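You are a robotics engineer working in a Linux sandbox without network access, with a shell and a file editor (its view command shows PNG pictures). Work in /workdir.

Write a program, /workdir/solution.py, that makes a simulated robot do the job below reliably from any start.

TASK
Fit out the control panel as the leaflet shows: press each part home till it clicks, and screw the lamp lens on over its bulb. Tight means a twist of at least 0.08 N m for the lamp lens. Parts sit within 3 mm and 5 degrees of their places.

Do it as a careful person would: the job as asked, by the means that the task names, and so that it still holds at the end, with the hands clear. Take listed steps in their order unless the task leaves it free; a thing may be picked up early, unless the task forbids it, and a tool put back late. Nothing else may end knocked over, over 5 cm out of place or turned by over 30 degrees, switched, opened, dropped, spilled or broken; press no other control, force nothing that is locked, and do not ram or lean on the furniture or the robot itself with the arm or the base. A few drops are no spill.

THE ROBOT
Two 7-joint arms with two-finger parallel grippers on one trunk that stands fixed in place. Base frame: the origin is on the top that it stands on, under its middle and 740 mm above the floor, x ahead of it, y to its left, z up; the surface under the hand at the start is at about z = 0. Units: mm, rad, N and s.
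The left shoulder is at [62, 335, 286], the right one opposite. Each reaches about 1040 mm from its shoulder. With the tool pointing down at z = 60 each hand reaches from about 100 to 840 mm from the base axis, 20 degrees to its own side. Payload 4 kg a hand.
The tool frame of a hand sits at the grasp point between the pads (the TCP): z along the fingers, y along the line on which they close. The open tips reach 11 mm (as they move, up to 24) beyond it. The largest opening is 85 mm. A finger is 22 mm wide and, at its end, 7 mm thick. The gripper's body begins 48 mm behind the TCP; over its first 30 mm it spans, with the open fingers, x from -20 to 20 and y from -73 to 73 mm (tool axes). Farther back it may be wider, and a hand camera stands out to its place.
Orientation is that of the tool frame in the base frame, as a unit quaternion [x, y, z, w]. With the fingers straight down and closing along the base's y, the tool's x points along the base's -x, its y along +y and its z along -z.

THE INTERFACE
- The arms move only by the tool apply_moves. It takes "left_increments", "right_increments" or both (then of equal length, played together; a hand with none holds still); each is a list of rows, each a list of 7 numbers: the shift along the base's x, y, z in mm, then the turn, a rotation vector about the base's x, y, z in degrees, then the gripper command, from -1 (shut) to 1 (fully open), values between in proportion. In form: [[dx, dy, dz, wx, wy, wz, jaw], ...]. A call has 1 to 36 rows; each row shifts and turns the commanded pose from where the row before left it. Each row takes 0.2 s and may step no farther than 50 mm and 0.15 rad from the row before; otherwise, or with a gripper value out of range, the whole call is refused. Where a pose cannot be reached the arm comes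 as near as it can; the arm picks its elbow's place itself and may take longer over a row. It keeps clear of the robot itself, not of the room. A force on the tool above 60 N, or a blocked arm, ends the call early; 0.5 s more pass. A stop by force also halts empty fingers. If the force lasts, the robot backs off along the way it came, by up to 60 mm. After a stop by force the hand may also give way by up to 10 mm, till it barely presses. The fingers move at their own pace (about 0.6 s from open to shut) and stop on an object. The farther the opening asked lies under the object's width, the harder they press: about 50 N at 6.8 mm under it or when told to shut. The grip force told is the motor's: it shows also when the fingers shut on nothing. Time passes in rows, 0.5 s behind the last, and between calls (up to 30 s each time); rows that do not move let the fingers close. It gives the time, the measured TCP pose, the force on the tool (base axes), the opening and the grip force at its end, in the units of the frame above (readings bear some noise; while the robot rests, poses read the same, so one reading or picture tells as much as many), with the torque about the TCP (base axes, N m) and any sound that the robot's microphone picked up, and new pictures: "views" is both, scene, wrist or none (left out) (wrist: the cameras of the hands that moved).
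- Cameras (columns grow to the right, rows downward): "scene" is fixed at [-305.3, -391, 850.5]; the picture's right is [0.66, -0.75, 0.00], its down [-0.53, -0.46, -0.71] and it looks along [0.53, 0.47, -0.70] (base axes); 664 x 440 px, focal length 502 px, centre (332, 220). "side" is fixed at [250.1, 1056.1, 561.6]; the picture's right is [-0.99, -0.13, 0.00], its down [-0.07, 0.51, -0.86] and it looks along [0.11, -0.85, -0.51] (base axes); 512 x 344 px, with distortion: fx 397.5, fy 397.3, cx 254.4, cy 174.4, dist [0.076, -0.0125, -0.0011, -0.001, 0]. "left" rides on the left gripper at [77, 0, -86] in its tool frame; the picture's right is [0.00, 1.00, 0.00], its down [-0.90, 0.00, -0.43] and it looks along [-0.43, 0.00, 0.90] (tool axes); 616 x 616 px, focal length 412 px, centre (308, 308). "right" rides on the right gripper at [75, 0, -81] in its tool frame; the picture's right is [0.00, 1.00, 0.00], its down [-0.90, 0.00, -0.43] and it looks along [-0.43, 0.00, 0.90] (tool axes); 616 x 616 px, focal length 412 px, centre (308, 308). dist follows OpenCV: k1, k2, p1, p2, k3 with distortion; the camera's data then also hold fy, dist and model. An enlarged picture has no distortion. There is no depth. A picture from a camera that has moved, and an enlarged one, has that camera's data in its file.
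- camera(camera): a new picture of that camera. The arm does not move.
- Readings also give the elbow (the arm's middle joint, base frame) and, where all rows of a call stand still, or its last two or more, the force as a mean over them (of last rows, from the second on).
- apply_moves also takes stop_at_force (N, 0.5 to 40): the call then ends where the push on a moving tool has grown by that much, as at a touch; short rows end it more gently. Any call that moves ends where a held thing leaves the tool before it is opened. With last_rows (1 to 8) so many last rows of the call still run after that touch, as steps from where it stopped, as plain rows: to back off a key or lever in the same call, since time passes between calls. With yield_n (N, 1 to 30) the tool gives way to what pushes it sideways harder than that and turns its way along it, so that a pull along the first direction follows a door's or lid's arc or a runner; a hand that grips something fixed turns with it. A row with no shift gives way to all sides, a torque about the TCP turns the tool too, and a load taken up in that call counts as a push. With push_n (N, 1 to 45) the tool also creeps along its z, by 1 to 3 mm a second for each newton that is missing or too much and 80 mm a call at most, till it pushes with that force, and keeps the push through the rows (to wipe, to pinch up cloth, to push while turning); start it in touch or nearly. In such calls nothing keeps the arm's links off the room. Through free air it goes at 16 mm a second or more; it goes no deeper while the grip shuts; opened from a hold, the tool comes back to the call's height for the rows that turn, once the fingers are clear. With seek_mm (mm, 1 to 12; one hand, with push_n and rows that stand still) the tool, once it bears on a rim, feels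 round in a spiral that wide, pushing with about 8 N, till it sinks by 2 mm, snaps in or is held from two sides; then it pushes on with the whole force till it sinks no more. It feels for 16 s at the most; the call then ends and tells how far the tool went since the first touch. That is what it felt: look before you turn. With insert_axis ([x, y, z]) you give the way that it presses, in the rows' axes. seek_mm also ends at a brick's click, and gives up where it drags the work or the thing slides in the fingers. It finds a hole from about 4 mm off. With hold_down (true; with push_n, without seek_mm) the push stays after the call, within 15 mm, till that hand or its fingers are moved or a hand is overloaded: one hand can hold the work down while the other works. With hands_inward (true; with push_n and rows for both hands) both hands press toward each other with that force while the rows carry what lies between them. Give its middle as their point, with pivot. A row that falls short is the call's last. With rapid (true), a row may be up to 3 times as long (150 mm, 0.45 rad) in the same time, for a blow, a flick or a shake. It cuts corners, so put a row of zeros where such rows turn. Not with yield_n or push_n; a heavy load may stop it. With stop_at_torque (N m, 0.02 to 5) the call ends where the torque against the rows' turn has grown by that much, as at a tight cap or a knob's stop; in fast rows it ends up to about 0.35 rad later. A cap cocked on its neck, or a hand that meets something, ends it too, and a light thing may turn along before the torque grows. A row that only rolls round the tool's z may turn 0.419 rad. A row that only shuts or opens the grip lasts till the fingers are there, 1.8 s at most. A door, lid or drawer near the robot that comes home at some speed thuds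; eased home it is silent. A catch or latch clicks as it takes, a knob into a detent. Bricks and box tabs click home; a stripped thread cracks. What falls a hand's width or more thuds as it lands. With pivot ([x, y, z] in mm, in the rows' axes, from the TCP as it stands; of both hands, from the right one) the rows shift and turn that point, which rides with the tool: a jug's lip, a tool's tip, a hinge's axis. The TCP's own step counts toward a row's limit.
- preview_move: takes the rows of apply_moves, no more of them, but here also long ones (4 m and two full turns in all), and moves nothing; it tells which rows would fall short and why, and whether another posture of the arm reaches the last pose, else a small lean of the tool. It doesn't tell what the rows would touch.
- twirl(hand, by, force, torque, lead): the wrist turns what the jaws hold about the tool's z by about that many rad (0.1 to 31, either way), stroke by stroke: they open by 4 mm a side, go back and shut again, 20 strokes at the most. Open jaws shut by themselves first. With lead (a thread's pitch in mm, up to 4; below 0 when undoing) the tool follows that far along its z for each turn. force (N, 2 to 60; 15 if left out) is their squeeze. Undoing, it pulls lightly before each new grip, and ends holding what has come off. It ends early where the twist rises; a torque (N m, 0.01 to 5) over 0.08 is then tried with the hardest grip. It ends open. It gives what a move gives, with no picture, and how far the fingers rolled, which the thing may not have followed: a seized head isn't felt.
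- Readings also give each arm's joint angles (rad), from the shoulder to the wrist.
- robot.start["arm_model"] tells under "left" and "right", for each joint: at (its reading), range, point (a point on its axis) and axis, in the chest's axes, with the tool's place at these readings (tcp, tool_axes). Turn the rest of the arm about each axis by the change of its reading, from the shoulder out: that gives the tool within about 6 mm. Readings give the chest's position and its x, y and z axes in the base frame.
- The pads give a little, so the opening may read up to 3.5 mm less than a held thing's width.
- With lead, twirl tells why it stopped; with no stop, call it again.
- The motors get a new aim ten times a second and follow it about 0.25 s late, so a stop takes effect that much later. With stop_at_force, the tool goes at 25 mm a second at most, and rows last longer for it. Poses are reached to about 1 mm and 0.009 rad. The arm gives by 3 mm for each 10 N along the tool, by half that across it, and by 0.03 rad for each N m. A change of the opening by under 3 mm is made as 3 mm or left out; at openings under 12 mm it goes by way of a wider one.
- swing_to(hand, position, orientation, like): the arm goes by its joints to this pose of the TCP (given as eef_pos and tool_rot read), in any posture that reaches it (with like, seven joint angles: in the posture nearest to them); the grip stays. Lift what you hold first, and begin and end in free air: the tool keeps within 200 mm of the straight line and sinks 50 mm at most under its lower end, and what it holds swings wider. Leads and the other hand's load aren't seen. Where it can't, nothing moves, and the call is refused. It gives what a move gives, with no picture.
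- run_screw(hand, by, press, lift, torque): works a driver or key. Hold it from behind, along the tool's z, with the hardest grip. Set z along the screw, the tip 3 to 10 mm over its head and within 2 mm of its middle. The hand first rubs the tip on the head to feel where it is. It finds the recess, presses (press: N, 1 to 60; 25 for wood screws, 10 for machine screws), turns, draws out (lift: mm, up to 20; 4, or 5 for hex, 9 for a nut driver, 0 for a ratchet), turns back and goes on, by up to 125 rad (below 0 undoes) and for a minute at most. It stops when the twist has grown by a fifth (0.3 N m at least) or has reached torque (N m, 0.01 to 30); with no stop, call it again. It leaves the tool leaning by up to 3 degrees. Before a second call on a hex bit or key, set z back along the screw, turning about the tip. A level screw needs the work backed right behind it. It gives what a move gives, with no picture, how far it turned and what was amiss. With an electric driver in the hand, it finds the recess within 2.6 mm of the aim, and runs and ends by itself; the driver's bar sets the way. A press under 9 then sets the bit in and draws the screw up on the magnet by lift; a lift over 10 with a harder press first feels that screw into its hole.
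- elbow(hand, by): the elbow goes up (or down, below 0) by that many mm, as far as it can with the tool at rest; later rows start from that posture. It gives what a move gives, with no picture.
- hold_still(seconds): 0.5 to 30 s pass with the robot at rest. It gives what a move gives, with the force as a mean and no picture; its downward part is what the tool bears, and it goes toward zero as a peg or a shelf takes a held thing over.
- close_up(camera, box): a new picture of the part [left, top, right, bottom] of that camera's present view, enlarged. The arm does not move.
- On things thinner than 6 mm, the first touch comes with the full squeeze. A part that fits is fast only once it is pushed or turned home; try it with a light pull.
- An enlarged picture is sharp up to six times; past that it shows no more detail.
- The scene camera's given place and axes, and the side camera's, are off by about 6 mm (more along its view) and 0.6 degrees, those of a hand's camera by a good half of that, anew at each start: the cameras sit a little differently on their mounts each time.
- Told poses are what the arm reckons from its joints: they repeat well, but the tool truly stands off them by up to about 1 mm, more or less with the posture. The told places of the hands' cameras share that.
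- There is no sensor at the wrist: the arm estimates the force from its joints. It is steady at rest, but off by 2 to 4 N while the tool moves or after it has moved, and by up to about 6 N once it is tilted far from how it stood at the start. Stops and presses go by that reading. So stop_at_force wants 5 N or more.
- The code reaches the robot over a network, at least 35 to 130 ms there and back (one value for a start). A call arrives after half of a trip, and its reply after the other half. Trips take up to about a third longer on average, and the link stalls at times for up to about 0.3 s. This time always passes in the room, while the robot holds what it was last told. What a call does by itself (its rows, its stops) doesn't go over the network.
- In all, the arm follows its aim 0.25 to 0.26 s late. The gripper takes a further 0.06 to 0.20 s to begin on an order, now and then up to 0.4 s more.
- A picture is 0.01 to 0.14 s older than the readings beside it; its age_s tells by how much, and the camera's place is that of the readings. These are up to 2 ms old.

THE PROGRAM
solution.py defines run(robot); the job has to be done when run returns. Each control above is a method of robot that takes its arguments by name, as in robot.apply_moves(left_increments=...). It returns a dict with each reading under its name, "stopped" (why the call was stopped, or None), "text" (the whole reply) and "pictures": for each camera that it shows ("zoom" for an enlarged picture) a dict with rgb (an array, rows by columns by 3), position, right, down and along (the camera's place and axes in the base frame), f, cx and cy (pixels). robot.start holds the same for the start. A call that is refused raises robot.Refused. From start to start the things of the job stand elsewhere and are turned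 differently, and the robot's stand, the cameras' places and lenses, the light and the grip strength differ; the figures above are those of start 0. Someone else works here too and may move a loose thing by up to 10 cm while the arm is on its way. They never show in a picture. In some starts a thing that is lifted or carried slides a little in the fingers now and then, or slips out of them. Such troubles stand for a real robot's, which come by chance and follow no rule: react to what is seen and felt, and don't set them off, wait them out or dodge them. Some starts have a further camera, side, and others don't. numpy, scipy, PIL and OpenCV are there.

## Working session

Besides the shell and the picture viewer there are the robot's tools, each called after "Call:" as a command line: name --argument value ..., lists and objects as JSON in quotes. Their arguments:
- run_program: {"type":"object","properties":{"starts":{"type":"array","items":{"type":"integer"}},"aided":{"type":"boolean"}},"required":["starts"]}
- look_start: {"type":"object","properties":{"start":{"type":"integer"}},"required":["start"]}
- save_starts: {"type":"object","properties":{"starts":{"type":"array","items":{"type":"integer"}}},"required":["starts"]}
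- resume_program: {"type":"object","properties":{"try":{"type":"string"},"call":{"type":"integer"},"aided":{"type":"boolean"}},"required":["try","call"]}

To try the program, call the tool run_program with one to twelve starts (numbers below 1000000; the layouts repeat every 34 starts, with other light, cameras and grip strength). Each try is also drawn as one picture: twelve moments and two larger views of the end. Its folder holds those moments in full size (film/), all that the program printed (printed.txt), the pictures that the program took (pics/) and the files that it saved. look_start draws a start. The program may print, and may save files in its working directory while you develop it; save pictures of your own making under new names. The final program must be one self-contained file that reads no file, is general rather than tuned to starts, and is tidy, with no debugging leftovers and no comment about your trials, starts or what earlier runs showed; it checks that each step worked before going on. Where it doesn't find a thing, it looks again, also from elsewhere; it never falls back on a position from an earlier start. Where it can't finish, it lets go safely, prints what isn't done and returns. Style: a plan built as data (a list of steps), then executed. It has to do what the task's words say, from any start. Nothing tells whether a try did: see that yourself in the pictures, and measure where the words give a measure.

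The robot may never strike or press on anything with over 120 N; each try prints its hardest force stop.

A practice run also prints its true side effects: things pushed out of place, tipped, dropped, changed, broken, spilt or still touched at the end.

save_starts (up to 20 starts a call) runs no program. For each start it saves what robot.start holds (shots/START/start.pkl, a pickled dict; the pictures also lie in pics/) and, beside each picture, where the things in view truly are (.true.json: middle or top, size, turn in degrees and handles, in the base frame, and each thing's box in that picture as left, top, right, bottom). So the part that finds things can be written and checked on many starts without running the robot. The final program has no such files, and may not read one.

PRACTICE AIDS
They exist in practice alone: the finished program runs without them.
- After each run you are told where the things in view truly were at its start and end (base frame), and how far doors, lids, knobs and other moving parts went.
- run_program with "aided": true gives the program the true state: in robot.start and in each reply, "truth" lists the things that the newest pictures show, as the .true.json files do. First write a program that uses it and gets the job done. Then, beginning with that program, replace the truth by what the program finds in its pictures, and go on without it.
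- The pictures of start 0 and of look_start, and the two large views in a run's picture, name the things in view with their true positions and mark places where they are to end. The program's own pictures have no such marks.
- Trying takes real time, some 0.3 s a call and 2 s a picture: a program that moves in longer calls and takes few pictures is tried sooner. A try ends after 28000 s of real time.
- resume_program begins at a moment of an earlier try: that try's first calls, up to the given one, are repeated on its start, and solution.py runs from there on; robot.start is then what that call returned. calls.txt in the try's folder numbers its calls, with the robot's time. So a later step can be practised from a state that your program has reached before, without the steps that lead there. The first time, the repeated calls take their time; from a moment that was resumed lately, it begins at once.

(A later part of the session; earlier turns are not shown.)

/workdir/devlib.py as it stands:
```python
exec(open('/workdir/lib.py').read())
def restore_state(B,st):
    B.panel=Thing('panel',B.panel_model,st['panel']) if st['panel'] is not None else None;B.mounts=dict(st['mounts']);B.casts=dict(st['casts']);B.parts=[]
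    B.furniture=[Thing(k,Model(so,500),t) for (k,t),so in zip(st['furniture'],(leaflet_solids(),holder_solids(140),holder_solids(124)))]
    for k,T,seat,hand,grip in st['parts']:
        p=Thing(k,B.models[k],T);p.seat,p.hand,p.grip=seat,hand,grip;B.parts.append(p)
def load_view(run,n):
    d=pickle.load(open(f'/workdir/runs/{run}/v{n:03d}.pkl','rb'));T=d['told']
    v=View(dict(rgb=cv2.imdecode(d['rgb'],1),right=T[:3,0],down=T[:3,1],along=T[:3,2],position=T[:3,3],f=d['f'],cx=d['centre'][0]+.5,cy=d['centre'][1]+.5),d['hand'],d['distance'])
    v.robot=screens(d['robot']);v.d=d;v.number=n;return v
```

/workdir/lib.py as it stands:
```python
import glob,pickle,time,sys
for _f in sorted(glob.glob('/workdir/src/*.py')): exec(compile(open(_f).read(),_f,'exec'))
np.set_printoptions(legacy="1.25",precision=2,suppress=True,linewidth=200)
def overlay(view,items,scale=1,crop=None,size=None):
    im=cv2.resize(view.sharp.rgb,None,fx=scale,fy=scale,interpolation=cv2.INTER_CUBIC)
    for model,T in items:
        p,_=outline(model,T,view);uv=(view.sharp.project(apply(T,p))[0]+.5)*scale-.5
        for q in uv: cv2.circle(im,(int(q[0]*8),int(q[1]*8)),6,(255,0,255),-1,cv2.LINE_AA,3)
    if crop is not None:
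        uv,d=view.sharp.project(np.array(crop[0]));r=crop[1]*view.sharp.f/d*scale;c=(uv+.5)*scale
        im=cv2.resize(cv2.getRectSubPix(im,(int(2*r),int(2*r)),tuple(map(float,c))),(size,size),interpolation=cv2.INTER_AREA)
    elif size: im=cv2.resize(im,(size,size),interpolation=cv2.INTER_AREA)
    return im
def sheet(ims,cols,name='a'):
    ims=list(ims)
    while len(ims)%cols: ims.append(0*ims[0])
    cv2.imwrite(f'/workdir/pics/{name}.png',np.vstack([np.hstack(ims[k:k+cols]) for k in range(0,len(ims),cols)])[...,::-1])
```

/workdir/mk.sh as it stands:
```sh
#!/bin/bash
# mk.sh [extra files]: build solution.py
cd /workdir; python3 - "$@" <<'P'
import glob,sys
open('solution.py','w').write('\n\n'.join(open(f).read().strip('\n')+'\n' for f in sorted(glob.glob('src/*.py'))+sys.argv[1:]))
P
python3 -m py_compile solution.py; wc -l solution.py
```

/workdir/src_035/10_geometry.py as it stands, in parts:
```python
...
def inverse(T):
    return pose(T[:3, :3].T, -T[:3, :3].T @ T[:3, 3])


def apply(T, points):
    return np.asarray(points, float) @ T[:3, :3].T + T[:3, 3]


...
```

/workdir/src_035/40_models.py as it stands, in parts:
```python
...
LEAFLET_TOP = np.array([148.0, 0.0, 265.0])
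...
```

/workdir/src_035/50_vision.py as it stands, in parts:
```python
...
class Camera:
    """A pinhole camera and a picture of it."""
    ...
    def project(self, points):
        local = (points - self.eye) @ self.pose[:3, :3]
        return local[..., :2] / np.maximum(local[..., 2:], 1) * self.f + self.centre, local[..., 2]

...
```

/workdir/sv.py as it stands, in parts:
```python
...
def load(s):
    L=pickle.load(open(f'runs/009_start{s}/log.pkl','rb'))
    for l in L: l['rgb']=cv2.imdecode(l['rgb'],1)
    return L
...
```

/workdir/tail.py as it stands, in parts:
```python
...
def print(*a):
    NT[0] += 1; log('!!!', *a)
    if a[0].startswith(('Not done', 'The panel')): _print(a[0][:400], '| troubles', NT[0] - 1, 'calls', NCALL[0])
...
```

```bash
cd /workdir && cat src/45_grips.py src/55_bench.py
```

```text
# Where pads may bear on a part: the closing axis, the width, half the face's breadth, the face's span along
# the part's axis, and the span that the pads must keep to.
ANYWHERE = (-99, 99)
FACES = {
    "link plug": [(X, 14, 18, (1, 18), ANYWHERE), (Y, 38, 6, (1, 18), ANYWHERE)],
    "fuse": [(Y, 18, 19, (12, 26), (13, 99)), (X, 44, 6, (12, 26), (13, 99)),
             (X, 54, 10, (1, 10), ANYWHERE), (Y, 24, 25, (1, 10), ANYWHERE)],
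    "timer": [(X, 44, 20, (1, 44), ANYWHERE), (Y, 44, 20, (1, 44), ANYWHERE)],
    "relay": [(X, 28, 10, (0, 35), ANYWHERE), (Y, 22, 13, (0, 35), ANYWHERE)],
    "bulb": [(Y, 14, 4, (0, 11), ANYWHERE), (Y, 9, 3.5, (-7.5, -1), (-99, -0.7))],
    "lens": [(Y, 29, 5, (0, 28), ANYWHERE)],
    "green button": [(Y, 27, 5, (0, 15), ANYWHERE)],
    "black button": [(Y, 27, 5, (0, 15), ANYWHERE)],
    "red button": [(Y, 40, 5, (9, 17.5), ANYWHERE)],
}
# By how many degrees a part may be turned about its axis and still be the same.
SYMMETRY = {"link plug": 180, "fuse": 180, "timer": 360, "relay": 180}
ROUND = 30
LEAST_SPARE = 3.0
GRIP = [("pose", float, (4, 4)), ("width", float), ("merit", float), ("bare", float), ("fits", bool), ("rough", bool)]


def spins(kind):
    return [pose(turn(Z, angle)) for angle in range(0, 360, SYMMETRY.get(kind, ROUND))]


def tidied(kind, T, like=None):
    """The pose that looks the same as T and lies nearest to another; round parts else get a level y axis."""
    if kind not in SYMMETRY:
        level = np.cross(Z, T[:3, 2]) + 1e-3 * Y if like is None else like[:3, 1]
        return pose(frame(T[:3, 2], level), T[:3, 3])
    return T if like is None else max((T @ spin for spin in spins(kind)), key=lambda S: S[:3, 0] @ like[:3, 0])


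@functools.cache
def grips_of(kind, model):
    """All ways to hold a part: the tool's pose in the part's frame, the width, how well the pads bear,
    how much of the part's top stays bare, and whether the grip serves for fitting the part."""
    batches, top = [], model.middle[2] + model.size[2] / 2
    for (closing, width, half, span, bounds), angle, side in itertools.product(FACES[kind], range(-165, 181, 15), (1, -1)):
        R = frame(turn(closing, angle) @ -Z, side * closing)
        patch = grid_of(np.linspace(-half, half, 9), np.linspace(*span, 16))
        patch = (patch[..., :1] * np.cross(closing, Z) + patch[..., 1:] * Z) @ R
        middle, nearest = patch.mean((0, 1)), patch[..., 2].min()
        tips = grid_of(middle[0] + np.arange(-18, 19, 2), [0], nearest + np.arange(4.5, 34, 1.5)).reshape(-1, 3)
        under = patch - tips[:, None, None]
        under = (np.abs(under[..., 0]) < 11) & (under[..., 2] < -0.5)
        even = (under & under[:, ::-1]).mean((1, 2))
        area = 2 * half * np.ptp(span) * ((even + under.mean((1, 2))) / 2 if kind in SYMMETRY else even)
        heights = (tips[:, None] + [[-11, 0, 0], [11, 0, 0], [-11, 0, -37], [11, 0, -37]]) @ R[2]
        good = ((area > min(35, half * np.ptp(span))) & (heights.min(1) > bounds[0]) & (heights.max(1) < bounds[1])
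                & (tips[:, 2] - (model.corners @ R[:, 2]).min() < 42))
        aside = np.abs(tips[:, 0] - middle[0])
        batch = np.zeros(good.sum(), GRIP)
        batch["pose"] = poses_of(np.tile(R, (len(tips), 1, 1)), (tips - Z * tip_reach(width)) @ R.T)[good]
        batch["width"] = width
        batch["merit"] = (np.sqrt(np.minimum(area / 320, 1)) - aside / 200)[good]
        batch["bare"] = top - heights.max(1)[good]
        batch["fits"] = (abs(angle) <= (0 if kind == "lens" else 30)) & (aside < 1)[good] & (heights.min(1) > 1.5)[good]
        batches.append(batch)
    grips = np.concatenate(batches)
    if kind in SYMMETRY:
        return grips
    turns = np.array(spins(kind)[:180 // ROUND]).repeat(len(grips), 0)
    grips = np.tile(grips, 180 // ROUND)
    grips["pose"] = turns @ grips["pose"]
    return grips


def grabs_of(model, T):
    """Rough grips with level pads, across whatever the part presents; they only serve to shift it."""
    corners, middle, batches = apply(T, model.corners), apply(T, model.middle), []
    offsets = grid_of((-8, -4, 0, 4, 8), [0], (2.5, 4, 6, 9)).reshape(-1, 3)
    for yaw, lean in itertools.product(range(0, 360, 15), (0, 20, -20, 35, -35)):
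        R = turn(Z, yaw) @ turn(Y, lean) @ DOWN
        across = (corners - middle) @ R[:, 1]
        if (width := 2 * math.ceil(np.ptp(across) / 2)) < OPEN - 12:
            places = middle + (offsets + [0, (across.max() + across.min()) / 2, -tip_reach(width)]) @ R.T
            batch = np.zeros(len(offsets), GRIP)
            batch["pose"], batch["width"], batch["rough"] = inverse(T) @ poses_of([R] * len(offsets), places), width, True
            batch["merit"] = offsets[:, 2] / 30 - np.abs(offsets[:, 0]) / 40 - width / 100 - abs(lean) / 200
            batches.append(batch)
    return np.concatenate(batches)


@functools.cache
def pinches_of(model):
    """Rough grips on the edges of a flat-sided part, clear of its pins."""
    blocks, pinches, across, rises = model.blocks, [], np.arange(-13, 14), np.geomspace(0.01, 20, 24)
    pad, patches = grid_of(across, [0], -rises).reshape(-1, 3), np.outer(np.abs(across) < 11, np.gradient(rises)).ravel()
    for k, side, angle in itertools.product(range(3), (1, -1), range(0, 360, 15)):
        closing = side * np.eye(3)[k]
        R = frame(turn(closing, angle) @ np.roll(closing, 1), closing)
        lows, highs = (blocks[:, k] * side + s * extent(blocks)[:, k] for s in (-1, 1))
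        for aside, depth in itertools.product((-6, 0, 6), (3.2, 3.8, 5, 6.5, 8, 10, 11.5, 13, 15)):
            tip = np.array([model.middle @ R[:, 0] + aside, 0, (model.corners @ R[:, 2]).min() + depth])
            beyond = np.delete(np.abs((tip + pad)[:, None] @ R.T - blocks[:, :3]) - blocks[:, 12:15], k, 2).max(2)
            if len(met := np.flatnonzero((beyond < blocks[:, 15]).any(0))):
                ends = near, far = met[lows[met].argmin()], met[highs[met].argmax()]
                if (area := (patches @ (beyond[:, ends] < 0.3 * blocks[ends, 15])).min()) > 30:
                    width = round(highs[far] - lows[near])
                    place = R @ (tip + [0, lows[near] + width / 2, -tip_reach(width)])
                    pinches.append((pose(R, place), width, min(area / 500, 0.3) - abs(aside) / 60 - width / 100, 0, False, True))
    return np.array(pinches, GRIP)


def closing_blocks(width, spare):
    """The room that the gripper takes while it closes on a part from this much to spare on either side."""
    opening = min(width + 2 * spare, OPEN)
    blocks = gripper_blocks(opening)
    blocks[:, 2] += tip_reach(width) - tip_reach(opening)
    blocks[:2, 1] -= np.sign(blocks[:2, 1]) * (opening - width) / 4
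    blocks[:2, 13] += (opening - width) / 4
    return blocks


def grip_room(grips, T, obstacles, spare=LEAST_SPARE, most=6.0):
    """For each grip on a part at the pose T, how far the gripper stays from the obstacles."""
    room = np.zeros(len(grips))
    for width in np.unique(grips["width"]):
        own, blocks = np.flatnonzero(grips["width"] == width), closing_blocks(width, spare)
        room[own] = clearance(placed(T @ grips["pose"][own], blocks[:2]), obstacles, most)
        own = own[room[own] > -1]
        if len(own):
            room[own] = np.minimum(room[own], clearance(placed(T @ grips["pose"][own], blocks[2:]), obstacles, most + 1) - 1)
    return room


def widest_spare(grip, T, obstacles):
    """How far the fingers can open beyond a grip without coming nearer to anything."""
    need = min(grip_room(grip[None], T, obstacles)[0] - 0.1, 2.5)
    return next((spare for spare in (8.0, 6.0, 4.5) if grip_room(grip[None], T, obstacles, spare)[0] > need), LEAST_SPARE)
BENCH_LOW, BENCH_HIGH = np.array([-395.0, -648.0]), np.array([410.0, 648.0])
HERE = np.eye(4)
MARGIN = 0.8
PROOF = 1.52
TOP = block((350, 0, -100), (1600, 2800, 200))
# Beside the panel's origin: the wall, and what may stand on the neighbours' benches.
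SURROUNDINGS = np.array([block((620, 0, 500), (400, 2800, 1000))]
                        + [block((100, s * 1000, 65), (1200, 680, 130)) for s in (-1, 1)]
                        + [block((350, s * 1000, 140), (500, 680, 280)) for s in (-1, 1)])
UNSEEN = np.array([block((350, 0, 30), (1000, 2400, 60)), block((700, 0, 140), (520, 1300, 290)),
                   block((900, 0, 500), (360, 2400, 1000))])


class Thing:
    """Something on the bench. A part also has a record: how often it was tried and shifted, and the margin that
    the fingers keep from its surroundings."""

    def __init__(self, kind, model, T):
        self.kind, self.model, self.pose = kind, model, T
        self.seat = self.hand = self.grip = None
        self.tries, self.shifts, self.margin, self.certain = 0, 0, MARGIN, False

    @property
    def middle(self):
        return apply(self.pose, self.model.middle)

    @property
    def blocks(self):
        return placed(self.pose, self.model.blocks)


def flat_poses(xs, ys, yaws):
    grid = grid_of(xs, ys, np.radians(yaws)).reshape(-1, 3)
    return poses_of(Rotation.from_rotvec(grid * Z).as_matrix(), grid * [1, 1, 0])


class Bench:
    """What is known of the bench: the panel, the furniture around it and the parts."""

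    def __init__(self):
        self.models = {kind: Model(solids, 120 if kind == "bulb" else 240, "button" in kind)
                       for kind, solids in part_solids().items()}
        self.panel_model = Model(panel_solids(), 1000)
        self.panel, self.furniture, self.parts, self.lost, self.leads, self.refuted = None, [], [], [], [], []
        self.mounts = {hand: np.eye(4) for hand in HANDS}
        self.casts = {hand: np.zeros(2) for hand in HANDS}

    def things(self, without=()):
        return [thing for thing in [self.panel] + self.furniture + self.parts if thing and thing not in without]

    def obstacles(self, without=()):
        return np.vstack([thing.blocks for thing in self.things(without) if not thing.hand])

    def room(self):
        """Everything that the arms must keep clear of."""
        if not self.furniture:
            return np.vstack([TOP, UNSEEN])
        return np.vstack([TOP, placed(self.panel.pose, SURROUNDINGS), self.obstacles()])

    def seat(self, kind, number):
        return self.panel.pose @ shift(*SEATS[kind][number])

    def vacancy(self, kind):
        """The first seat for this kind of part that is still empty."""
        taken = [part.seat for part in self.parts if part.kind == kind]
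        return self.seat(kind, min(set(range(len(SEATS[kind]))) - set(taken)))

    def loose(self, kind=None):
        return [part for part in self.parts if part.seat is None and kind in (None, part.kind)]

    def in_panel(self, part):
        return not part.hand and (np.abs(apply(inverse(self.panel.pose), part.middle)[:2]) < (118, 165)).all()

    def lose(self, part):
        """Forget a part, but not where to begin looking for it."""
        self.parts.remove(part)
        self.lost.append(part)
        self.leads.append(part.middle * [1, 1, 0])

    def adopt(self, part):
        """Add a part; if it was lost at this place, it keeps its record."""
        for old in self.lost:
            if old.kind == part.kind and np.linalg.norm(old.middle - part.middle) < 20:
                part.tries, part.shifts, part.margin = old.tries, old.shifts, old.margin
        self.parts.append(part)

    def refute(self, part):
        """Forget a part, and ask for better proof before believing in one at its place again."""
        self.refuted.append((part.kind, part.middle))
        self.lose(part)

    def scenery(self, without=()):
        if self.panel:
            top = [box("wood", *(BENCH_LOW + BENCH_HIGH) / 2, -30, (*(BENCH_HIGH - BENCH_LOW), 30))], self.panel.pose
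        else:
            top = [box("wood", 330, 0, -30, (700, 1000, 30))], HERE
        return [top] + [(thing.model.solids, thing.pose) for thing in self.things(without)]

    def prepare(self, views, without=()):
        """Bring views up to date with the calibration and with what is known."""
        for view in views:
            view.cast = self.casts.get(view.hand, view.cast)
            view.mounted(self.mounts.get(view.hand, HERE)).expect(self.scenery(without))
        return views

    def guess_casts(self, views):
        """Take for each camera the colour cast at which its pictures hold both much wood and much grey."""
        a, b = np.round(100 * np.array(COLOURS["wood"][:2])).astype(int)
        for hand in {view.hand for view in self.prepare(views)}:
            hues = np.vstack([view.hues(view.label != UNKNOWN) for view in views if view.hand == hand])
            counts = cv2.GaussianBlur(np.histogram2d(*hues.T, np.arange(-0.305, 0.6, 0.01))[0], (0, 0), 2.5)
            both = counts[:-a, :-b] * counts[a:, b:]
            self.casts[hand] = np.array(np.unravel_index(both.argmax(), both.shape)) / 100 - 0.3

    def refine_casts(self, views):
        """Measure the colour cast of each camera on the panel's grey."""
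        for hand in {view.hand for view in self.prepare(views)}:
            hues = np.vstack([view.hues(view.label == MATERIALS.index("grey")) for view in views if view.hand == hand])
            for tolerance in (0.12, 0.1, 0.08):
                alike = hues[np.linalg.norm(hues - self.casts[hand], axis=1) < tolerance]
                if len(alike) > 2000:
                    self.casts[hand] = np.median(alike, axis=0)

    def find_panel(self, views):
        self.panel = None
        self.guess_casts(views)
        self.prepare(views)
        model, poses = self.panel_model, flat_poses(np.arange(200, 451, 14), np.arange(-400, 401, 14), (-12, 0, 12))
        poses, _ = climb(model, best_poses(model, poses, views, 12), views, spread_of((8, 8, 0), (0, 0, 5)), keep=0.7)
        if max(self.panel_in(view, poses[0])[1] for view in views) > 0.5:
            self.panel = Thing("panel", model, poses[0])
        return self.panel

    def panel_in(self, view, T):
        """The panel's pose as one view has it, and the share of its edges that show."""
        if evidence(self.panel_model, T[None], view)[2, 0] < 15000:
            return T, 0
        poses, _ = climb(self.panel_model, [T] * 5, [view], spread_of((6, 6, 10), (0.3, 0.3, 1)), 11, 24, keep=0.8)
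        return fit(self.panel_model, poses[0], [view], (3, 2, 1.5, 1), spread_of(10, 1))

    def calibrate(self, views):
        """Find the panel's exact pose together with the true places of the hands' cameras."""
        T, used, found = self.panel.pose, [], []
        for view in self.prepare(views, [self.panel]):
            seen, share = self.panel_in(view, T)
            if share > 0.5:
                used.append(view)
                found.append(find_edges(self.panel_model, seen, view, 1))
        if any(sum(view.hand == hand for view in used) < 2 for hand in HANDS):
            raise Missing("the cameras don't show the panel well enough")
        for view in used:
            view.mounted(HERE)
        self.panel.pose, state = adjust(found, used, T, T, spread_of((30, 30, 1.5), (0.1, 0.1, 10)),
                                        (30, 10, 3, 1, 0.5, 0.3, 0.3), mounts=True)
        self.mounts = {"left": nudge(state[-12:-6]), "right": nudge(state[-6:])}
        self.refine_casts(used)

    def find_furniture(self, views):
        """The leaflet behind the panel and the wooden holder on either side of it."""
        self.furniture = []
        self.prepare(views)
        for kind, solids, xs, ys in (("leaflet", leaflet_solids(), (120, 260), (-160, 160)),
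                                     ("holder", holder_solids(140), (-160, 120), (230, 450)),
                                     ("holder", holder_solids(124), (-120, 160), (-450, -230))):
            model = Model(solids, 500)
            poses = self.panel.pose @ flat_poses(np.arange(*xs, 12), np.arange(*ys, 12), (-16, -8, 0, 8, 16))
            near = self.best_views(views, model, self.panel.pose @ shift(np.mean(xs), np.mean(ys)), 5)
            poses, _ = climb(model, best_poses(model, poses, near, 24), near, spread_of((9, 9, 0), (0, 0, 4)), 10, keep=0.8)
            T = poses[0]
            for step in (4, 3, 1.2):
                poses = T @ flat_poses(step * np.arange(-8, 9), step * np.arange(-8, 9), step * np.arange(-2, 2.1, 0.4))
                colours, edges, _ = sum(evidence(model, poses, view) for view in views[-12:])
                T = poses[np.argmax(edges + colours / 30)]
            T, share = fit(model, T, views[-12:], (3, 2, 1.5), spread_of((5, 5, 0.1), (0.05, 0.05, 3)))
            if kind == "leaflet" and share < 0.4:
                raise Missing("the leaflet can't be made out")
            self.furniture.append(Thing(kind, model, T))

    @staticmethod
    def best_views(views, model, T, count):
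        """The views that show most of a thing at this pose, with different directions preferred."""
        middle = apply(T, model.middle)
        ways = unit([view.eye - middle for view in views])
        points = apply(T, model.points[::4]) * [1, 1, 0] + Z * np.maximum(apply(T, model.points[::4])[:, 2:], 3)
        shown = np.array([view.lookup(points)[1].mean() for view in views])
        merit = shown ** 3 * [view.f / np.linalg.norm(view.eye - middle) for view in views] * (shown > 0.25)
        chosen = []
        while len(chosen) < count and merit.max() > 0:
            chosen.append(views[merit.argmax()])
            way, merit[merit.argmax()] = ways[merit.argmax()], 0
            merit *= np.clip(np.linalg.norm(ways - way, axis=1) / 0.5, 0.3, 1)
        return chosen

    def blobs(self, kind, views, count):
        """Places where the views agree on the colour of this kind of part."""
        model, step = self.models[kind], 4.0
        grid = grid_of(*(np.arange(a, b, step) for a, b in zip(BENCH_LOW, BENCH_HIGH - 40)), model.size.min() * 0.7 + np.array([0, 13, 26]))
        grid = apply(self.panel.pose, grid)
        total, seen = np.zeros((2, *grid.shape[:-1]), np.float32)
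        for view in views:
            gain = FAVOUR[MATERIALS.index(model.solids[0].material), 2:4].max(0).take(view.tone) - view.usual
            width = max(3, round(0.6 * np.median(model.size) * view.scale))
            pixel, shown = view.lookup(grid)
            total += shown * np.maximum(cv2.blur(np.maximum(gain, -0.6), (width, width)), -0.5)[pixel]
            seen += shown
        mean = total / (seen + 0.7)
        level, mean, places = mean.argmax(2), mean.max(2), []
        while len(places) < count and mean.max() > 0.15:
            i, j = np.unravel_index(mean.argmax(), mean.shape)
            places.append(grid[i, j, level[i, j]])
            mean[np.linalg.norm(grid[:, :, 0, :2] - places[-1][:2], axis=2) < max(14, 0.75 * model.radius)] = 0
        return places

    @staticmethod
    def trust(model, T, share, views):
        """How well the views bear out a pose; parts that are truly there come to about 1."""
        colours, edges, area = sum(evidence(model, T[None], view) for view in views)[:, 0]
        return 0.5 * colours / (area + 100) + 0.8 * share

    def missing(self, kind):
        return len(SEATS[kind]) - sum(part.kind == kind for part in self.parts)

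    def comb(self, kind, views, count):
        """Places in the panel and on the holders where the outline of this kind of part shows best."""
        model, seeds = self.models[kind], []
        for thing in [self.panel] + [thing for thing in self.furniture if thing.kind == "holder"]:
            step = 1.5 + model.radius / 10
            spots = grid_of(*(np.arange(a - 8, b + 8, step) for a, b in zip(thing.model.low[:2], thing.model.high[:2])), [0]).reshape(-1, 3)
            for solid in thing.model.solids:
                spots[(np.abs(spots - solid.block[:3])[:, :2] < (solid.high - solid.low)[:2] / 2 + 2).all(1) & (spots[:, 2] < solid.high[2]), 2] = solid.high[2]
            spots = apply(thing.pose, spots + Z * model.size.min() / 2)
            for tile in np.array_split(spots, 1 + len(spots) // 1500):
                near = self.best_views(views, model, pose(None, tile.mean(0)), 3)
                turns = np.array([turn(Z, yaw) @ turn(Y, 90) for yaw in range(0, 360, 30)])
                if near:
                    poses = best_poses(model, centred(model, np.tile(turns, (len(tile), 1, 1)), tile.repeat(len(turns), 0)), near, 25)
                    poses, scores = climb(model, poses, near, spread_of(2.5, 12), 6, 16)
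                    seeds += [(score / len(near), apply(T, model.middle)) for score, T in zip(scores, poses)]
        places = []
        for _, place in sorted(seeds, key=lambda seed: -seed[0]):
            if len(places) < count and all(np.linalg.norm(place - other) > model.radius for other in places):
                places.append(place)
        return places

    def plausible(self, part):
        """Whether a part rests on something without being inside it, or in the shade under the leaflet."""
        x, y, _ = apply(inverse(self.furniture[0].pose), part.middle)
        if x > 25 and abs(y) < 205:
            return False
        others = self.things([part])
        hard = np.vstack([thing.blocks for thing in others if thing.kind not in ("leaflet", "holder")])
        lowest = apply(part.pose, part.model.corners)[:, 2].min()
        touch = clearance(part.blocks, np.vstack([thing.blocks for thing in others]), 10)[0]
        return clearance(part.blocks[:1], hard, 1)[0] > -4 and min(lowest, touch) < 5

    def ground(self, points):
        """The height of the wide, level face that lies under each point."""
        levels = np.zeros(len(points))
        for thing in [self.panel] + self.furniture[1:]:
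            local = apply(inverse(thing.pose), points)
            for solid in thing.model.solids:
                if (solid.high - solid.low)[:2].prod() > 5000:
                    over = (np.abs(local - solid.block[:3]) < solid.block[12:15] - 2)[:, :2].all(1) & (local[:, 2] > solid.high[2] - 6)
                    levels[over] = np.maximum(levels[over], apply(thing.pose, solid.high)[2])
        return levels

    def settled(self, part, T, eye):
        """Views leave the distance in doubt: the pose slid along the line of sight onto the ground, if it lies there."""
        way, corners = unit(eye - apply(T, part.model.middle)), apply(T, part.model.corners)
        lowest = (corners[:, 2] - self.ground(corners)).min()
        down = shift(*-way * lowest / max(way[2], 0.5)) @ T
        free = lowest < 0 or clearance(placed(down, part.model.blocks[:1]), self.obstacles([part]), 1)[0] > -1
        return down if abs(lowest) < 8 and free else T

    def review(self, views):
        """Forget the loose parts that fresh views don't show where they were."""
        self.prepare(views, self.loose())
        for part in self.loose():
            around = part.middle + grid_of((-15, 0, 15), (-15, 0, 15), [15])
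            near = [view for view in self.best_views(views, part.model, part.pose, 3) if view.lookup(around)[1].all()]
            if near and not part.hand:
                poses, _ = climb(part.model, [part.pose] * 3, near, spread_of(2, 4), 5, 16)
                if self.trust(part.model, *sharpen(part.model, poses[:1], near), near) < 0.45:
                    self.lose(part)

    def find_parts(self, views):
        """Add the parts that the views show and that are not known yet; the plainest colours come last.
        Gives the finds that were too faint to be added."""
        self.prepare(views)
        plain, faint = ("timer", "fuse", "black button", "bulb"), []
        for kinds, search, least in ((("relay", "red button", "lens", "link plug", "green button"), self.blobs, 0.65),
                                     (plain[:2], self.blobs, 0.7), (plain[2:], self.blobs, 0.85), (plain, self.comb, 0.6)):
            found = []
            for kind in filter(self.missing, kinds):
                model = self.models[kind]
                for place in search(kind, views, self.missing(kind) + 3):
                    near = self.best_views(views, model, pose(None, place - model.middle), 4)
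                    if near:
                        T, share = locate(model, place, near)
                        found.append((self.trust(model, T, share, near) - 0.1 * (len(near) < 2), Thing(kind, model, tidied(kind, T))))
            for trust, part in sorted(found, key=lambda entry: -entry[0]):
                doubt = any(kind == part.kind and np.linalg.norm(place - part.middle) < 20 for kind, place in self.refuted)
                if trust > least + 0.4 * doubt and self.missing(part.kind) and self.plausible(part):
                    self.adopt(part)
                    for view in views:
                        view.draw(part.model.solids, part.pose)
                elif trust > 0.5 and not doubt:
                    faint.append((trust, part))
            for view in views:
                view.explain()
        return [part for _, part in sorted(faint, key=lambda entry: -entry[0])]
```

```bash
cd /workdir && cat src/50_vision.py
```

```text
ALBEDO = {"wood": 0.0, "grey": 0.48, "white": 0.75, "pine": 0.4}
BEARINGS = 8
EDGE_WORTH = 5.0
WOBBLE = np.array([0.3, 0.3, 0.3, 0.0006, 0.0006, 0.0006])
MOUNT_SPREAD = np.array([5, 5, 10, 0.01, 0.01, 0.01])


def spread_of(mm, degrees):
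    return np.r_[np.broadcast_to(mm, 3), np.radians(np.broadcast_to(degrees, 3))]


def screens(blocks):
    """Blocks as (solids, pose) pairs, for what only hides things."""
    return [([Solid((CORNERS[:, None] * b[12:15] + b[15] * FACINGS).reshape(-1, 3), None)],
             pose(b[3:12].reshape(3, 3).T, b[:3])) for b in blocks]


class Camera:
    """A pinhole camera and a picture of it."""

    def __init__(self, T, f, centre, rgb):
        self.pose, self.f, self.centre, self.rgb = T, f, centre, rgb
        self.size = np.array(rgb.shape[1::-1])

    @property
    def eye(self):
        return self.pose[:3, 3]

    def project(self, points):
        local = (points - self.eye) @ self.pose[:3, :3]
        return local[..., :2] / np.maximum(local[..., 2:], 1) * self.f + self.centre, local[..., 2]

    def rays(self, pixels):
        return np.concatenate([(pixels - self.centre) / self.f, np.ones((*pixels.shape[:-1], 1))], -1) @ self.pose[:3, :3].T


class View(Camera):
    """A picture at the resolution for searching, and what the known things lead one to expect in its pixels."""

    def __init__(self, picture, hand, distance):
        axes = np.column_stack([picture[name] for name in ("right", "down", "along")])
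        self.told = pose(Rotation.from_matrix(axes).as_matrix(), picture["position"])
        rgb, centre = np.ascontiguousarray(picture["rgb"][..., :3]), np.array([picture["cx"], picture["cy"]])
        self.sharp = Camera(self.told, picture["f"], centre - 0.5, rgb)
        shrink = max(1, round(0.5 * picture["f"] / distance))
        rgb = cv2.resize(rgb, None, fx=1 / shrink, fy=1 / shrink, interpolation=cv2.INTER_AREA)
        super().__init__(self.told, picture["f"] / shrink, centre / shrink - 0.5, rgb)
        self.hand, self.scale, self.cast, self.robot, self.open_light = hand, self.f / distance, np.zeros(2), [], True
        self.edges = self.edge_maps()

    def mounted(self, mount):
        self.pose = self.sharp.pose = self.told @ mount
        return self

    def lookup(self, points):
        """The pixel of each point, and whether the point shows there."""
        pixels, depth = self.project(points)
        u, v = np.moveaxis(np.clip(pixels + 0.5, 0, self.size - 1).astype(int), -1, 0)
        inside = ((pixels >= 0) & (pixels <= self.size - 1)).all(-1) & (depth > 20)
        return (v, u), inside & (depth < self.depth[v, u] + 2.5)

    def edge_maps(self):
        """Per bearing of an edge's normal, how near each pixel lies to such an edge, less what is usual around it."""
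        image = cv2.GaussianBlur(cv2.log(self.rgb.astype(np.float32) + 30), (0, 0), 0.8)
        dx, dy = (cv2.Sobel(image, -1, *order, scale=1 / 8) for order in ((1, 0), (0, 1)))
        xx, yy, xy = (dx * dx).mean(2), (dy * dy).mean(2), (dx * dy).mean(2)
        angle, slope = 0.5 * np.arctan2(2 * xy, xx - yy), 1000 * np.sqrt(xx + yy)
        found = cv2.Canny(*((slope * wave(angle)).astype(np.int16) for wave in (np.cos, np.sin)), 22, 45, L2gradient=True)
        maps, window = [], 2 * int(12 * self.scale) + 1
        for k in range(BEARINGS):
            apart = (found == 0) | (np.cos(2 * angle - 2 * math.pi * k / BEARINGS) < 0.75)
            distance = cv2.distanceTransform(apart.astype(np.uint8), cv2.DIST_L2, 3)
            distance = np.minimum(distance / max(1.2, 0.9 * self.scale), 50)
            near = 0.7 / (1 + distance ** 2) + 0.45 / (1 + (distance / 3) ** 2)
            maps.append((100 * (near - cv2.blur(near, (window, window)) - 0.15)).astype(np.int8))
        return np.array(maps)

    def expect(self, things):
        """Work out depth and material in each pixel from (solids, pose) pairs."""
        self.depth = np.full(self.size[::-1], 3000, np.float32)
        self.label = np.full(self.size[::-1], UNKNOWN, np.uint8)
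        for solids, T in things + self.robot:
            self.draw(solids, T)
        a, b, light = self.tones()
        light = light - self.lighting(a, b, light)
        blown = np.clip((self.rgb.min(2) - np.float32(238)) / 14, 0, 1)
        self.tone = tone_index(a * (1 - blown), b * (1 - blown), light + blown * np.maximum(0.95 - light, 0))
        return self.explain()

    def draw(self, solids, T):
        eye = apply(inverse(T), self.eye)
        for solid in solids:
            pixels, depth = self.project(apply(T, solid.corners))
            left, top = np.clip(pixels.min(0), 0, self.size).astype(int)
            right, bottom = np.clip(pixels.max(0) + 2, 0, self.size).astype(int)
            if depth.max() < 20 or right - left < 2 or bottom - top < 2:
                continue
            columns, rows = (right - left + 1) // 2, (bottom - top + 1) // 2
            grid = np.stack(np.meshgrid(left - 0.5 + (np.arange(columns) + 0.5) * (right - left) / columns,
                                        top - 0.5 + (np.arange(rows) + 0.5) * (bottom - top) / rows), -1)
            depth = solid.entry(eye, self.rays(grid).reshape(-1, 3) @ T[:3, :3]).reshape(rows, columns)
            depth = cv2.resize(depth.astype(np.float32), (right - left, bottom - top), interpolation=cv2.INTER_NEAREST_EXACT)
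            nearer = depth < self.depth[top:bottom, left:right] + 0.3
            self.depth[top:bottom, left:right][nearer] = depth[nearer]
            self.label[top:bottom, left:right][nearer] = MATERIALS.index(solid.material) if solid.material else UNKNOWN

    def tones(self):
        """Two ratios between the colours, and the brightness, all as logarithms. A clipped colour counts as the brightest."""
        rgb = cv2.GaussianBlur(self.rgb.astype(np.float32), (0, 0), 0.6)
        levels = cv2.log(rgb + 12) - np.float32([self.cast[0], 0, -self.cast[1]])
        red, green, blue = cv2.split(np.where(rgb > 248, levels.max(2, keepdims=True), levels))
        return red - green, green - blue, (red + green + blue) / 3

    def hues(self, mask):
        """The colour ratios of the well exposed pixels in a mask, as the camera gives them."""
        return np.dstack(self.tones()[:2])[mask & (self.rgb.min(2) > 30) & (self.rgb.max(2) < 250)] + self.cast

    def lighting(self, a, b, light):
        """How bright the bench's wood would be around each pixel."""
        usual = np.array([(*COLOURS[name][:2], ALBEDO.get(name, np.nan)) for name in MATERIALS] + [(0, 0, np.nan)], np.float32)
        miss = np.dstack([a, b, light])[::6, ::6] - usual[self.label[::6, ::6]]
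        level = miss[..., 2]
        known = np.isfinite(level) & (np.hypot(miss[..., 0], miss[..., 1]) < 0.15)
        if known.mean() < 0.08:
            return np.float32(np.median(light) - 0.2)
        field = np.full_like(level, np.median(level[known]))
        level = np.where(known, level, field)
        for tolerance, blur in ((0.3, 22 * self.scale), (0.15, 14 * self.scale), (0.1, 8 * self.scale)):
            weight = known / (1 + ((level - field) / tolerance) ** 2) ** 2 + np.float32(1e-3)
            field = cv2.GaussianBlur(weight * level, (0, 0), blur) / cv2.GaussianBlur(weight, (0, 0), blur)
        return cv2.resize(field, tuple(map(int, self.size)))

    def explain(self):
        """How well each pixel suits what is expected there or just beside it, as a logarithm."""
        usual = np.zeros(self.label.shape, np.float32)
        for k in np.flatnonzero(np.bincount(self.label.ravel())):
            near = cv2.dilate((self.label == k).astype(np.uint8), np.ones((5, 5), np.uint8)) > 0
            suits = SUITS[k, UP if MATERIALS[k] in ("wood", "paper") else ANY_SLOPE].take(self.tone[near]) if k < UNKNOWN else 0.8
            usual[near] = np.maximum(usual[near], suits)
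        self.usual = np.log((usual if self.open_light else 0 * usual + 0.15) + np.float32(0.2))
        return self

    def reach(self, x, y, z):
        """For points in the camera's axes: their pixels' flat indices, and whether they show."""
        scale = np.float32(self.f) / np.maximum(z, 20)
        u, v = x * scale + np.float32(self.centre[0] + 0.5), y * scale + np.float32(self.centre[1] + 0.5)
        inside = (u >= 0) & (u < self.size[0]) & (v >= 0) & (v < self.size[1]) & (z > 20)
        index = (v.astype(np.int32) * int(self.size[0]) + u.astype(np.int32)) * inside
        return index, inside & (z < self.depth.take(index) + 2.5)


def evidence(model, poses, view):
    """For each pose: the evidence of colours, that of edges, and the area of the model that shows."""
    results = []
    for batch in np.array_split(poses.astype(np.float32), 1 + len(poses) // 300):
        local = inverse(view.pose).astype(np.float32) @ batch
        R, t = local[:, :3, :3], local[:, :3, 3]
        toward = unit(-np.einsum("nji,nj->ni", R, t) - model.middle).astype(np.float32)
        side = (toward @ model.DIRECTIONS.T).argmax(1)
        index, shown = view.reach(*(R[:, i] @ model.points.T + t[:, i, None] for i in range(3)))
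        weight = np.maximum(toward @ model.normals.T, 0) * model.shown[side] * shown
        rise = batch[:, 2, :3] @ model.normals.T
        shade = sum((rise > slope).astype(np.int32) for slope in SLOPES) if view.open_light else IN_HAND
        gain = FAVOUR.take((model.materials * len(SHADES) + shade) * FAVOUR.shape[2] + view.tone.take(index))
        colours = (weight * (gain - view.usual.take(index))).sum(1)
        x, y, z = (R @ model.edges[side].swapaxes(1, 2) + t[..., None]).swapaxes(0, 1)
        dx, dy, dz = (R @ model.tangents[side].swapaxes(1, 2)).swapaxes(0, 1)
        index, shown = view.reach(x, y, z)
        bearing = (np.arctan2(x * dz - dx * z, dy * z - y * dz) * (BEARINGS / math.pi) + BEARINGS + 0.5).astype(np.int32)
        edges = (view.edges.take(bearing % BEARINGS * view.depth.size + index) * model.lengths[side] * shown).sum(1)
        results.append([colours, edges * EDGE_WORTH / 100, weight.sum(1)])
    return np.hstack(results)


def judge(model, poses, views):
    """The evidence for each pose, less charges for sinking into the bench and for an unlikely attitude."""
    sunk = np.maximum(-1.5 - (poses[:, 2, :3] @ model.points.T).min(1) - poses[:, 2, 3], 0) * (model.radius < 60)
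    colours, edges, area = sum(evidence(model, poses, view) for view in views)
    return colours + edges - area * (0.1 * sunk + 0.15 * model.upright * np.minimum(4 * (1 - poses[:, 2, 2]), 1))


def climb(model, poses, views, spread, rounds=8, tries=24, axes=None, keep=1.0):
    """Improve each pose by ever smaller random steps; gives the poses, best first, and their scores."""
    poses, axes = np.array(poses).reshape(-1, 4, 4), np.eye(3) if axes is None else axes
    for k in range(rounds):
        steps = RANDOM.normal(0, 1, (len(poses), tries, 6)) * spread * 0.75 ** k * RANDOM.uniform(0.2, 1, (len(poses), tries, 1))
        steps[:, 0] = 0
        turns = Rotation.from_rotvec(steps[..., 3:].reshape(-1, 3) @ axes.T).as_matrix()
        trial = poses.repeat(tries, 0)
        middles = trial[:, :3, :3] @ model.middle + trial[:, :3, 3] + steps[..., :3].reshape(-1, 3) @ axes.T
        turns = turns @ trial[:, :3, :3]
        trial = poses_of(turns, middles - turns @ model.middle)
        scores = judge(model, trial, views).reshape(-1, tries)
        order = np.argsort(-scores.max(1))[:math.ceil(keep * len(poses))]
        poses, scores = trial.reshape(-1, tries, 4, 4)[order, scores.argmax(1)[order]], scores.max(1)[order]
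    return poses, scores


def outline(model, T, view):
    """Points on the model's visible edges, and the edges' normals in the sharp picture."""
    camera, solids = view.sharp, []
    for solid in model.solids:
        pixels, depth = camera.project(apply(T, solid.corners))
        if depth.min() > 20 and (pixels.max(0) > 0).all() and (pixels.min(0) < camera.size).all():
            solids.append(solid)
    if not solids:
        return np.empty((0, 3)), np.empty((0, 2))
    local = inverse(T) @ view.pose
    points, tangents, lengths = contour(solids, local[:3, 3], local[:3, 2], spacing=0.8 if model.radius < 60 else 3.0)
    pixels, depth = camera.project(apply(T, points))
    normals = unit(camera.project(apply(T, points + 0.1 * tangents))[0] - pixels)[:, ::-1] * [1, -1]
    keep = (lengths > 0) & ((pixels > 5) & (pixels < camera.size - 6)).all(1)
    for side in (-2, 2):
        u, v = np.clip((pixels + 0.5) * view.f / camera.f + side * normals, 0, view.size - 1).astype(int).T
        keep &= depth < view.depth[v, u] + 5
    return points[keep], normals[keep]


def find_edges(model, T, view, reach):
    """Edge points of the model, the planes through the camera in which the picture has them, and their contrast."""
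    points, normals = outline(model, T, view)
    if not len(points):
        return points, points, np.empty(0)
    camera = view.sharp
    pixels, depth = camera.project(apply(T, points))
    reach = float(np.clip(reach * camera.f / np.median(depth), 1.5, 40))
    offsets = np.arange(-math.ceil(reach) - 2, math.ceil(reach) + 2.1, 0.5)
    image, profile = cv2.GaussianBlur(camera.rgb.astype(np.float32), (0, 0), 0.7), 0
    for along in (-1.5, 0, 1.5):
        line = ((pixels + along * normals[:, ::-1] * [1, -1])[:, None] + offsets[:, None] * normals[:, None]).astype(np.float32)
        profile = profile + cv2.remap(image, line[..., 0], line[..., 1], cv2.INTER_LINEAR, borderMode=cv2.BORDER_REPLICATE) / 3
    slope = np.linalg.norm(profile[:, 4:] - profile[:, :-4], axis=2)
    before, here, after, offsets = slope[:, :-2], slope[:, 1:-1], slope[:, 2:], offsets[3:-3]
    merit = ((here >= before) & (here > after)) * np.minimum(here, 40) * np.exp(-0.5 * (offsets / (0.6 * reach)) ** 2)
    best = np.arange(len(points)), merit.argmax(1)
    offset = offsets[best[1]] + 0.25 * (before - after)[best] / np.minimum((before - 2 * here + after)[best], -1e-6)
    planes = unit(np.column_stack([camera.f * normals, -(normals * (pixels - camera.centre)).sum(1) - offset]))
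    return points, planes, np.where(merit[best] > 0, here[best], 0)


def adjust(found, views, start, axes, spread, tolerances, state=None, mounts=False):
    """Least squares for a step of the thing about the axes, a wobble of each view and a step of each camera mount."""
    count = len(views)
    prior = np.r_[spread, np.tile(WOBBLE, count), np.tile(MOUNT_SPREAD * (1 if mounts else 1e-4), 2)] ** -2.0
    state = np.zeros(len(prior)) if state is None else state
    for tolerance in tolerances:
        centred = axes @ nudge(state)
        T = centred @ inverse(axes) @ start
        normal, pull = np.diag(prior), prior * state
        for k, (view, (points, planes, contrast)) in enumerate(zip(views, found)):
            own, mount = np.arange(6) + 6 * (k + 1), np.arange(6) + 6 * (count + 1 + (view.hand == "right"))
            camera = view.pose @ nudge(state[own] + state[mount])
            local = apply(inverse(camera) @ T, points)
            miss = (planes * local).sum(1)
            facing = planes @ camera[:3, :3].T @ axes[:3, :3]
            lever = (apply(T, points) - centred[:3, 3]) @ axes[:3, :3]
            by_camera = -np.hstack([planes, np.cross(local, planes)])
            J = np.hstack([facing, np.cross(lever, facing), by_camera, by_camera])
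            scale = np.maximum(tolerance, 0.45 * local[:, 2] / view.sharp.f)
            weight = 0.15 * np.clip(contrast / 12 - 0.3, 0, 1) / scale ** 2 / (1 + (miss / scale) ** 2) ** 2
            columns = np.r_[np.arange(6), own, mount]
            normal[np.ix_(columns, columns)] += J.T @ (J * weight[:, None])
            pull[columns] += J.T @ (weight * miss)
        state = state - np.linalg.solve(normal, pull)
    return axes @ nudge(state) @ inverse(axes) @ start, state


def fit(model, start, views, reaches, spread, axes=None, guess=None):
    """The pose near start at which the model's edges lie on the pictures' edges, and the share of them that does."""
    axes = pose(None, apply(start, model.middle)) if axes is None else axes
    T = start if guess is None else guess
    state = np.r_[step_of(inverse(axes) @ T @ inverse(start) @ axes), np.zeros(6 * len(views) + 12)]
    for reach in reaches:
        seen = [view.pose @ inverse(view.pose @ nudge(state[6 * k + 6:6 * k + 12])) @ T for k, view in enumerate(views)]
        found = [find_edges(model, S, view, reach) for S, view in zip(seen, views)]
        T, state = adjust(found, views, start, axes, spread, reach * np.array([0.8, 0.5, 0.3, 0.3]), state)
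    shares = []
    for k, (view, (points, planes, contrast)) in enumerate(zip(views, found)):
        local = apply(inverse(view.pose @ nudge(state[6 * k + 6:6 * k + 12])) @ T, points)
        close = np.abs((planes * local).sum(1)) < np.maximum(0.35, 0.8 * local[:, 2] / view.sharp.f)
        shares += list(close * np.clip(contrast / 10 - 0.3, 0, 1))
    return T, sum(shares) / (len(shares) + 5)


CUBE_TURNS = Rotation.create_group("O").as_matrix()
LYING_TURNS = np.array([turn(Z, yaw) @ R for yaw in range(0, 90, 10) for R in CUBE_TURNS])


def centred(model, turns, middles):
    return poses_of(turns, middles - turns @ model.middle)


def best_poses(model, poses, views, count):
    return poses[np.argsort(-judge(model, poses, views))[:count]]


def sharpen(model, poses, views, reaches=(2, 1.5, 1, 0.6)):
    """Fit the edges from several poses; gives the fit that explains most, and the share of its edges that show."""
    fits = [fit(model, T, views, reaches, spread_of(3, 8)) for T in poses]
    matched = [(share - 0.4) * sum(len(outline(model, T, view)[0]) for view in views) for T, share in fits]
    return fits[np.argmax(judge(model, np.array([T for T, _ in fits]), views) + 10 * np.array(matched))]


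def flipped(model, T, views):
    """The best fit among the turns of a part that leave the bulk of it where it is."""
    turns = [R for R in CUBE_TURNS if np.abs(np.abs(R) @ model.size - model.size).max() < 2.5]
    return sharpen(model, [T @ about(model.middle, R) for R in turns], views, (1.5, 1, 0.6))


def hole_below(model, T, views):
    """The pose of a button head, turned over if need be so that the face with the hole is its underside."""
    squareness = [unit(view.eye - apply(T, model.middle)) @ T[:3, 2] for view in views]
    k = np.argmax(np.abs(squareness))
    spokes = np.array([turn(Z, angle) @ X for angle in range(0, 360, 15)])
    rings = apply(T, np.multiply.outer((4, 8), spokes) + Z * model.high[2] * (squareness[k] > 0))
    pixels, shown = views[k].lookup(rings)
    inner, outer = views[k].rgb[pixels].mean(2)[:, shown.all(0)]
    if abs(squareness[k]) < 0.55 or len(inner) < 16 or (np.mean(inner < 0.75 * outer) > 0.3) == (squareness[k] < 0):
        return T
    return T @ about(model.middle, turn(Y, 180))


def locate(model, middle, views, guesses=(), breadth=1):
    """The pose of a part that lies about at this place in any attitude, and the share of its edges that show."""
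    lying = centred(model, LYING_TURNS, middle)
    lying[:, 2, 3] = -(LYING_TURNS[:, 2] @ model.corners.T).min(1)
    anyhow = centred(model, Rotation.from_quat(RANDOM.normal(size=(900, 4))).as_matrix(), middle)
    seeds = [best_poses(model, poses, views, 20) for poses in (anyhow, lying)]
    poses, _ = climb(model, np.vstack(seeds), views, spread_of(5, 12), 8, 16, keep=0.7 + 0.03 * breadth)
    first, _ = sharpen(model, [*poses[:breadth], *guesses], views, (4, 2.5, 1.5, 1))
    turned = centred(model, first[:3, :3] @ CUBE_TURNS, apply(first, model.middle))
    poses, _ = climb(model, np.vstack([turned, poses]), views, spread_of(2.5, 8), 7, 16, keep=0.75)
    return sharpen(model, [first, *poses[:2 + breadth // 2]], views)


def pinpoint(model, T, views):
    """Like locate, but again and again till the edges fit well or nothing better turns up."""
    start, share, same = T, 0, 0
    for _ in range(6):
        middle = apply(start if share < 0.5 else T, model.middle) + RANDOM.normal(0, 2, 3)
        T, better = flipped(model, locate(model, middle, views, [T], 6)[0], views)
        same, share = same + 1 if better < share + 0.02 else 0, better
        if share > 0.84 - 0.12 * same:
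            break
    return T, share


def track(model, T, views, axes, spread):
    """Follow a part that is expected at the pose T, give or take the spread; gives its pose and share of edges."""
    axes = pose(axes, apply(T, model.middle))
    poses, _ = climb(model, [T] * 6, views, 2 * spread, 8, 24, axes[:3, :3], 0.8)
    fits = [fit(model, T, views, (1.5, 1, 0.7, 0.6), spread, axes, guess) for guess in (T, poses[0])]
    return fits[int(fits[1][1] > fits[0][1] + 0.04)]
```

```bash
cd /workdir && cat dbg.py; ls runs | sed 's/_start.*//' | uniq -c | tail -20 | tr '\n' ' '; ls pics | grep -i leaf; du -sh runs; df -h . | tail -1
```

```text
exec(open('/workdir/devlib.py').read());exec(open('/workdir/fake.py').read())
import os
def at(run,call):
    while not os.path.exists(f'/workdir/runs/{run}/ck/{call}.pkl'): call-=1
    st,jaw,exits,barred,*rd=pickle.load(open(f'/workdir/runs/{run}/ck/{call}.pkl','rb'))
    r=Fake(int(run.split('start')[1])%34);w=Work(r);restore_state(w.bench,st);w.rig.jaw=jaw
    if rd: w.rig.reading=r.r=dict(r.r,**rd[0])
    for p in w.bench.parts:
        if p.hand: w.rig.loads[p.hand]=p
    return w
def part_of(w,kind): return w.bench.loose(kind)[0]
      1 011       3 012       1 013       1 014       2 015       2 016       4 017       6 018       8 019       8 020       8 021       8 022       4 023       6 024       8 025       8 026       8 027       8 033       8 034       8 035 leaf.png
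9.7G	runs
/dev/vda        252G   13G   69G  15% /
```

```bash
cd /workdir && ./mk.sh && python3 - <<'E'
import ast,re,collections
src=open('/workdir/solution.py').read(); t=ast.parse(src)
names=collections.Counter(re.findall(r'[A-Za-z_]\w*',re.sub(r'""".*?"""','',src,flags=re.S)))
for n in ast.walk(t):
    if isinstance(n,(ast.FunctionDef,ast.ClassDef)) and names[n.name]<2: print('unused def',n.name)
    if isinstance(n,ast.FunctionDef):
        st=[x.id for x in ast.walk(n) if isinstance(x,ast.Name) and isinstance(x.ctx,ast.Store)]+[a.arg for a in n.args.args]
        ld={x.id for x in ast.walk(n) if isinstance(x,ast.Name) and isinstance(x.ctx,ast.Load)}
        for s in set(st)-ld-{'_'}: print('unused local',n.name,s)
for n in t.body:
    if isinstance(n,ast.Assign):
        for x in ast.walk(n.targets[0]):
            if isinstance(x,ast.Name) and names[x.id]<2: print('unused const',x.id)
at=collections.Counter(x.attr for x in ast.walk(t) if isinstance(x,ast.Attribute) and isinstance(x.ctx,ast.Load))
print('unused attr',{x.attr for x in ast.walk(t) if isinstance(x,ast.Attribute) and isinstance(x.ctx,ast.Store) and not at[x.attr]})
L=src.split('\n'); print([(k,sum(len(l)>k for l in L)) for k in (120,130,140,150)])
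print('no doc:',[n.name for n in ast.walk(t) if isinstance(n,(ast.FunctionDef,ast.ClassDef)) and not ast.get_docstring(n) and n.end_lineno-n.lineno>4 and n.name!='__init__'])
E
./mk.sh tail.py
```

```text
2528 solution.py
unused def angle_between
unused local trust edges
unused attr set()
[(120, 60), (130, 17), (140, 1), (150, 1)]
no doc: ['pose', 'spread', 'draw', 'scenery', 'find_panel', 'call', 'arrived', 'rows', 'glide', 'set_jaw', 'find_panel', 'overview']
2657 solution.py
```

```bash
cd /workdir && cat devlib.py; cat > t_leaf.py <<'E'
exec(open('/workdir/devlib.py').read())
import glob,os
done={}
for d in sorted(glob.glob('/workdir/runs/0[23]*_start*'),reverse=True):
    k=int(d.split('start')[1].split('_')[0])%34
    if k in done or not os.path.exists(d+'/v030.pkl'): continue
    st=pickle.load(open(d+'/v030.pkl','rb'))['state']
    if not st['furniture']: continue
    T=st['furniture'][0][1]; C=apply(T,[LEAFLET_TOP+[0,210,0],LEAFLET_TOP-[0,210,0],[0,-210,0],[0,210,0]])
    W,H=420,300; acc=np.zeros((H,W,3),np.uint8); best=0
    for f in sorted(glob.glob(d+'/v0[01]*.pkl')):
        v=pickle.load(open(f,'rb')); rgb=cv2.imdecode(v['rgb'],1); c=Camera(v['told']@st['mounts'][v['hand']],v['f'],v['centre'],rgb)
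        px,dep=c.project(C)
        if dep.min()<20 or apply(inverse(T),c.eye)[0]>50: continue
        M=cv2.getPerspectiveTransform(px.astype(np.float32),np.float32([[0,0],[W,0],[W,H],[0,H]]))
        im=cv2.warpPerspective(rgb[:370],M,(W,H)); s=(im.max(2)>0).mean()
        if s>best: best,acc=s,im
    done[k]=cv2.putText(cv2.resize(acc,(252,180),interpolation=cv2.INTER_AREA),str(k),(2,14),0,.5,(255,0,255),1)
ims=[done[k] for k in sorted(done)]; ims+=[0*ims[0]]*(-len(ims)%6)
cv2.imwrite('/workdir/pics/leafs.png',np.vstack([np.hstack(ims[i:i+6]) for i in range(0,len(ims),6)])[...,::-1]); print(sorted(done))
E
python3 t_leaf.py
```

```text
exec(open('/workdir/lib.py').read())
def restore_state(B,st):
    B.panel=Thing('panel',B.panel_model,st['panel']) if st['panel'] is not None else None;B.mounts=dict(st['mounts']);B.casts=dict(st['casts']);B.parts=[]
    B.furniture=[Thing(k,Model(so,500),t) for (k,t),so in zip(st['furniture'],(leaflet_solids(),holder_solids(140),holder_solids(124)))]
    for k,T,seat,hand,grip in st['parts']:
        p=Thing(k,B.models[k],T);p.seat,p.hand,p.grip=seat,hand,grip;B.parts.append(p)
def load_view(run,n):
    d=pickle.load(open(f'/workdir/runs/{run}/v{n:03d}.pkl','rb'));T=d['told']
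    v=View(dict(rgb=cv2.imdecode(d['rgb'],1),right=T[:3,0],down=T[:3,1],along=T[:3,2],position=T[:3,3],f=d['f'],cx=d['centre'][0]+.5,cy=d['centre'][1]+.5),d['hand'],d['distance'])
    v.robot=screens(d['robot']);v.d=d;v.number=n;return v
[0, 1, 2, 3, 4, 5, 6, 7, 8, 9, 10, 11, 12, 13, 14, 15, 16, 17, 18, 19, 20, 21, 22, 23, 24, 25, 26, 27, 28, 29, 30, 31, 32, 33]
```

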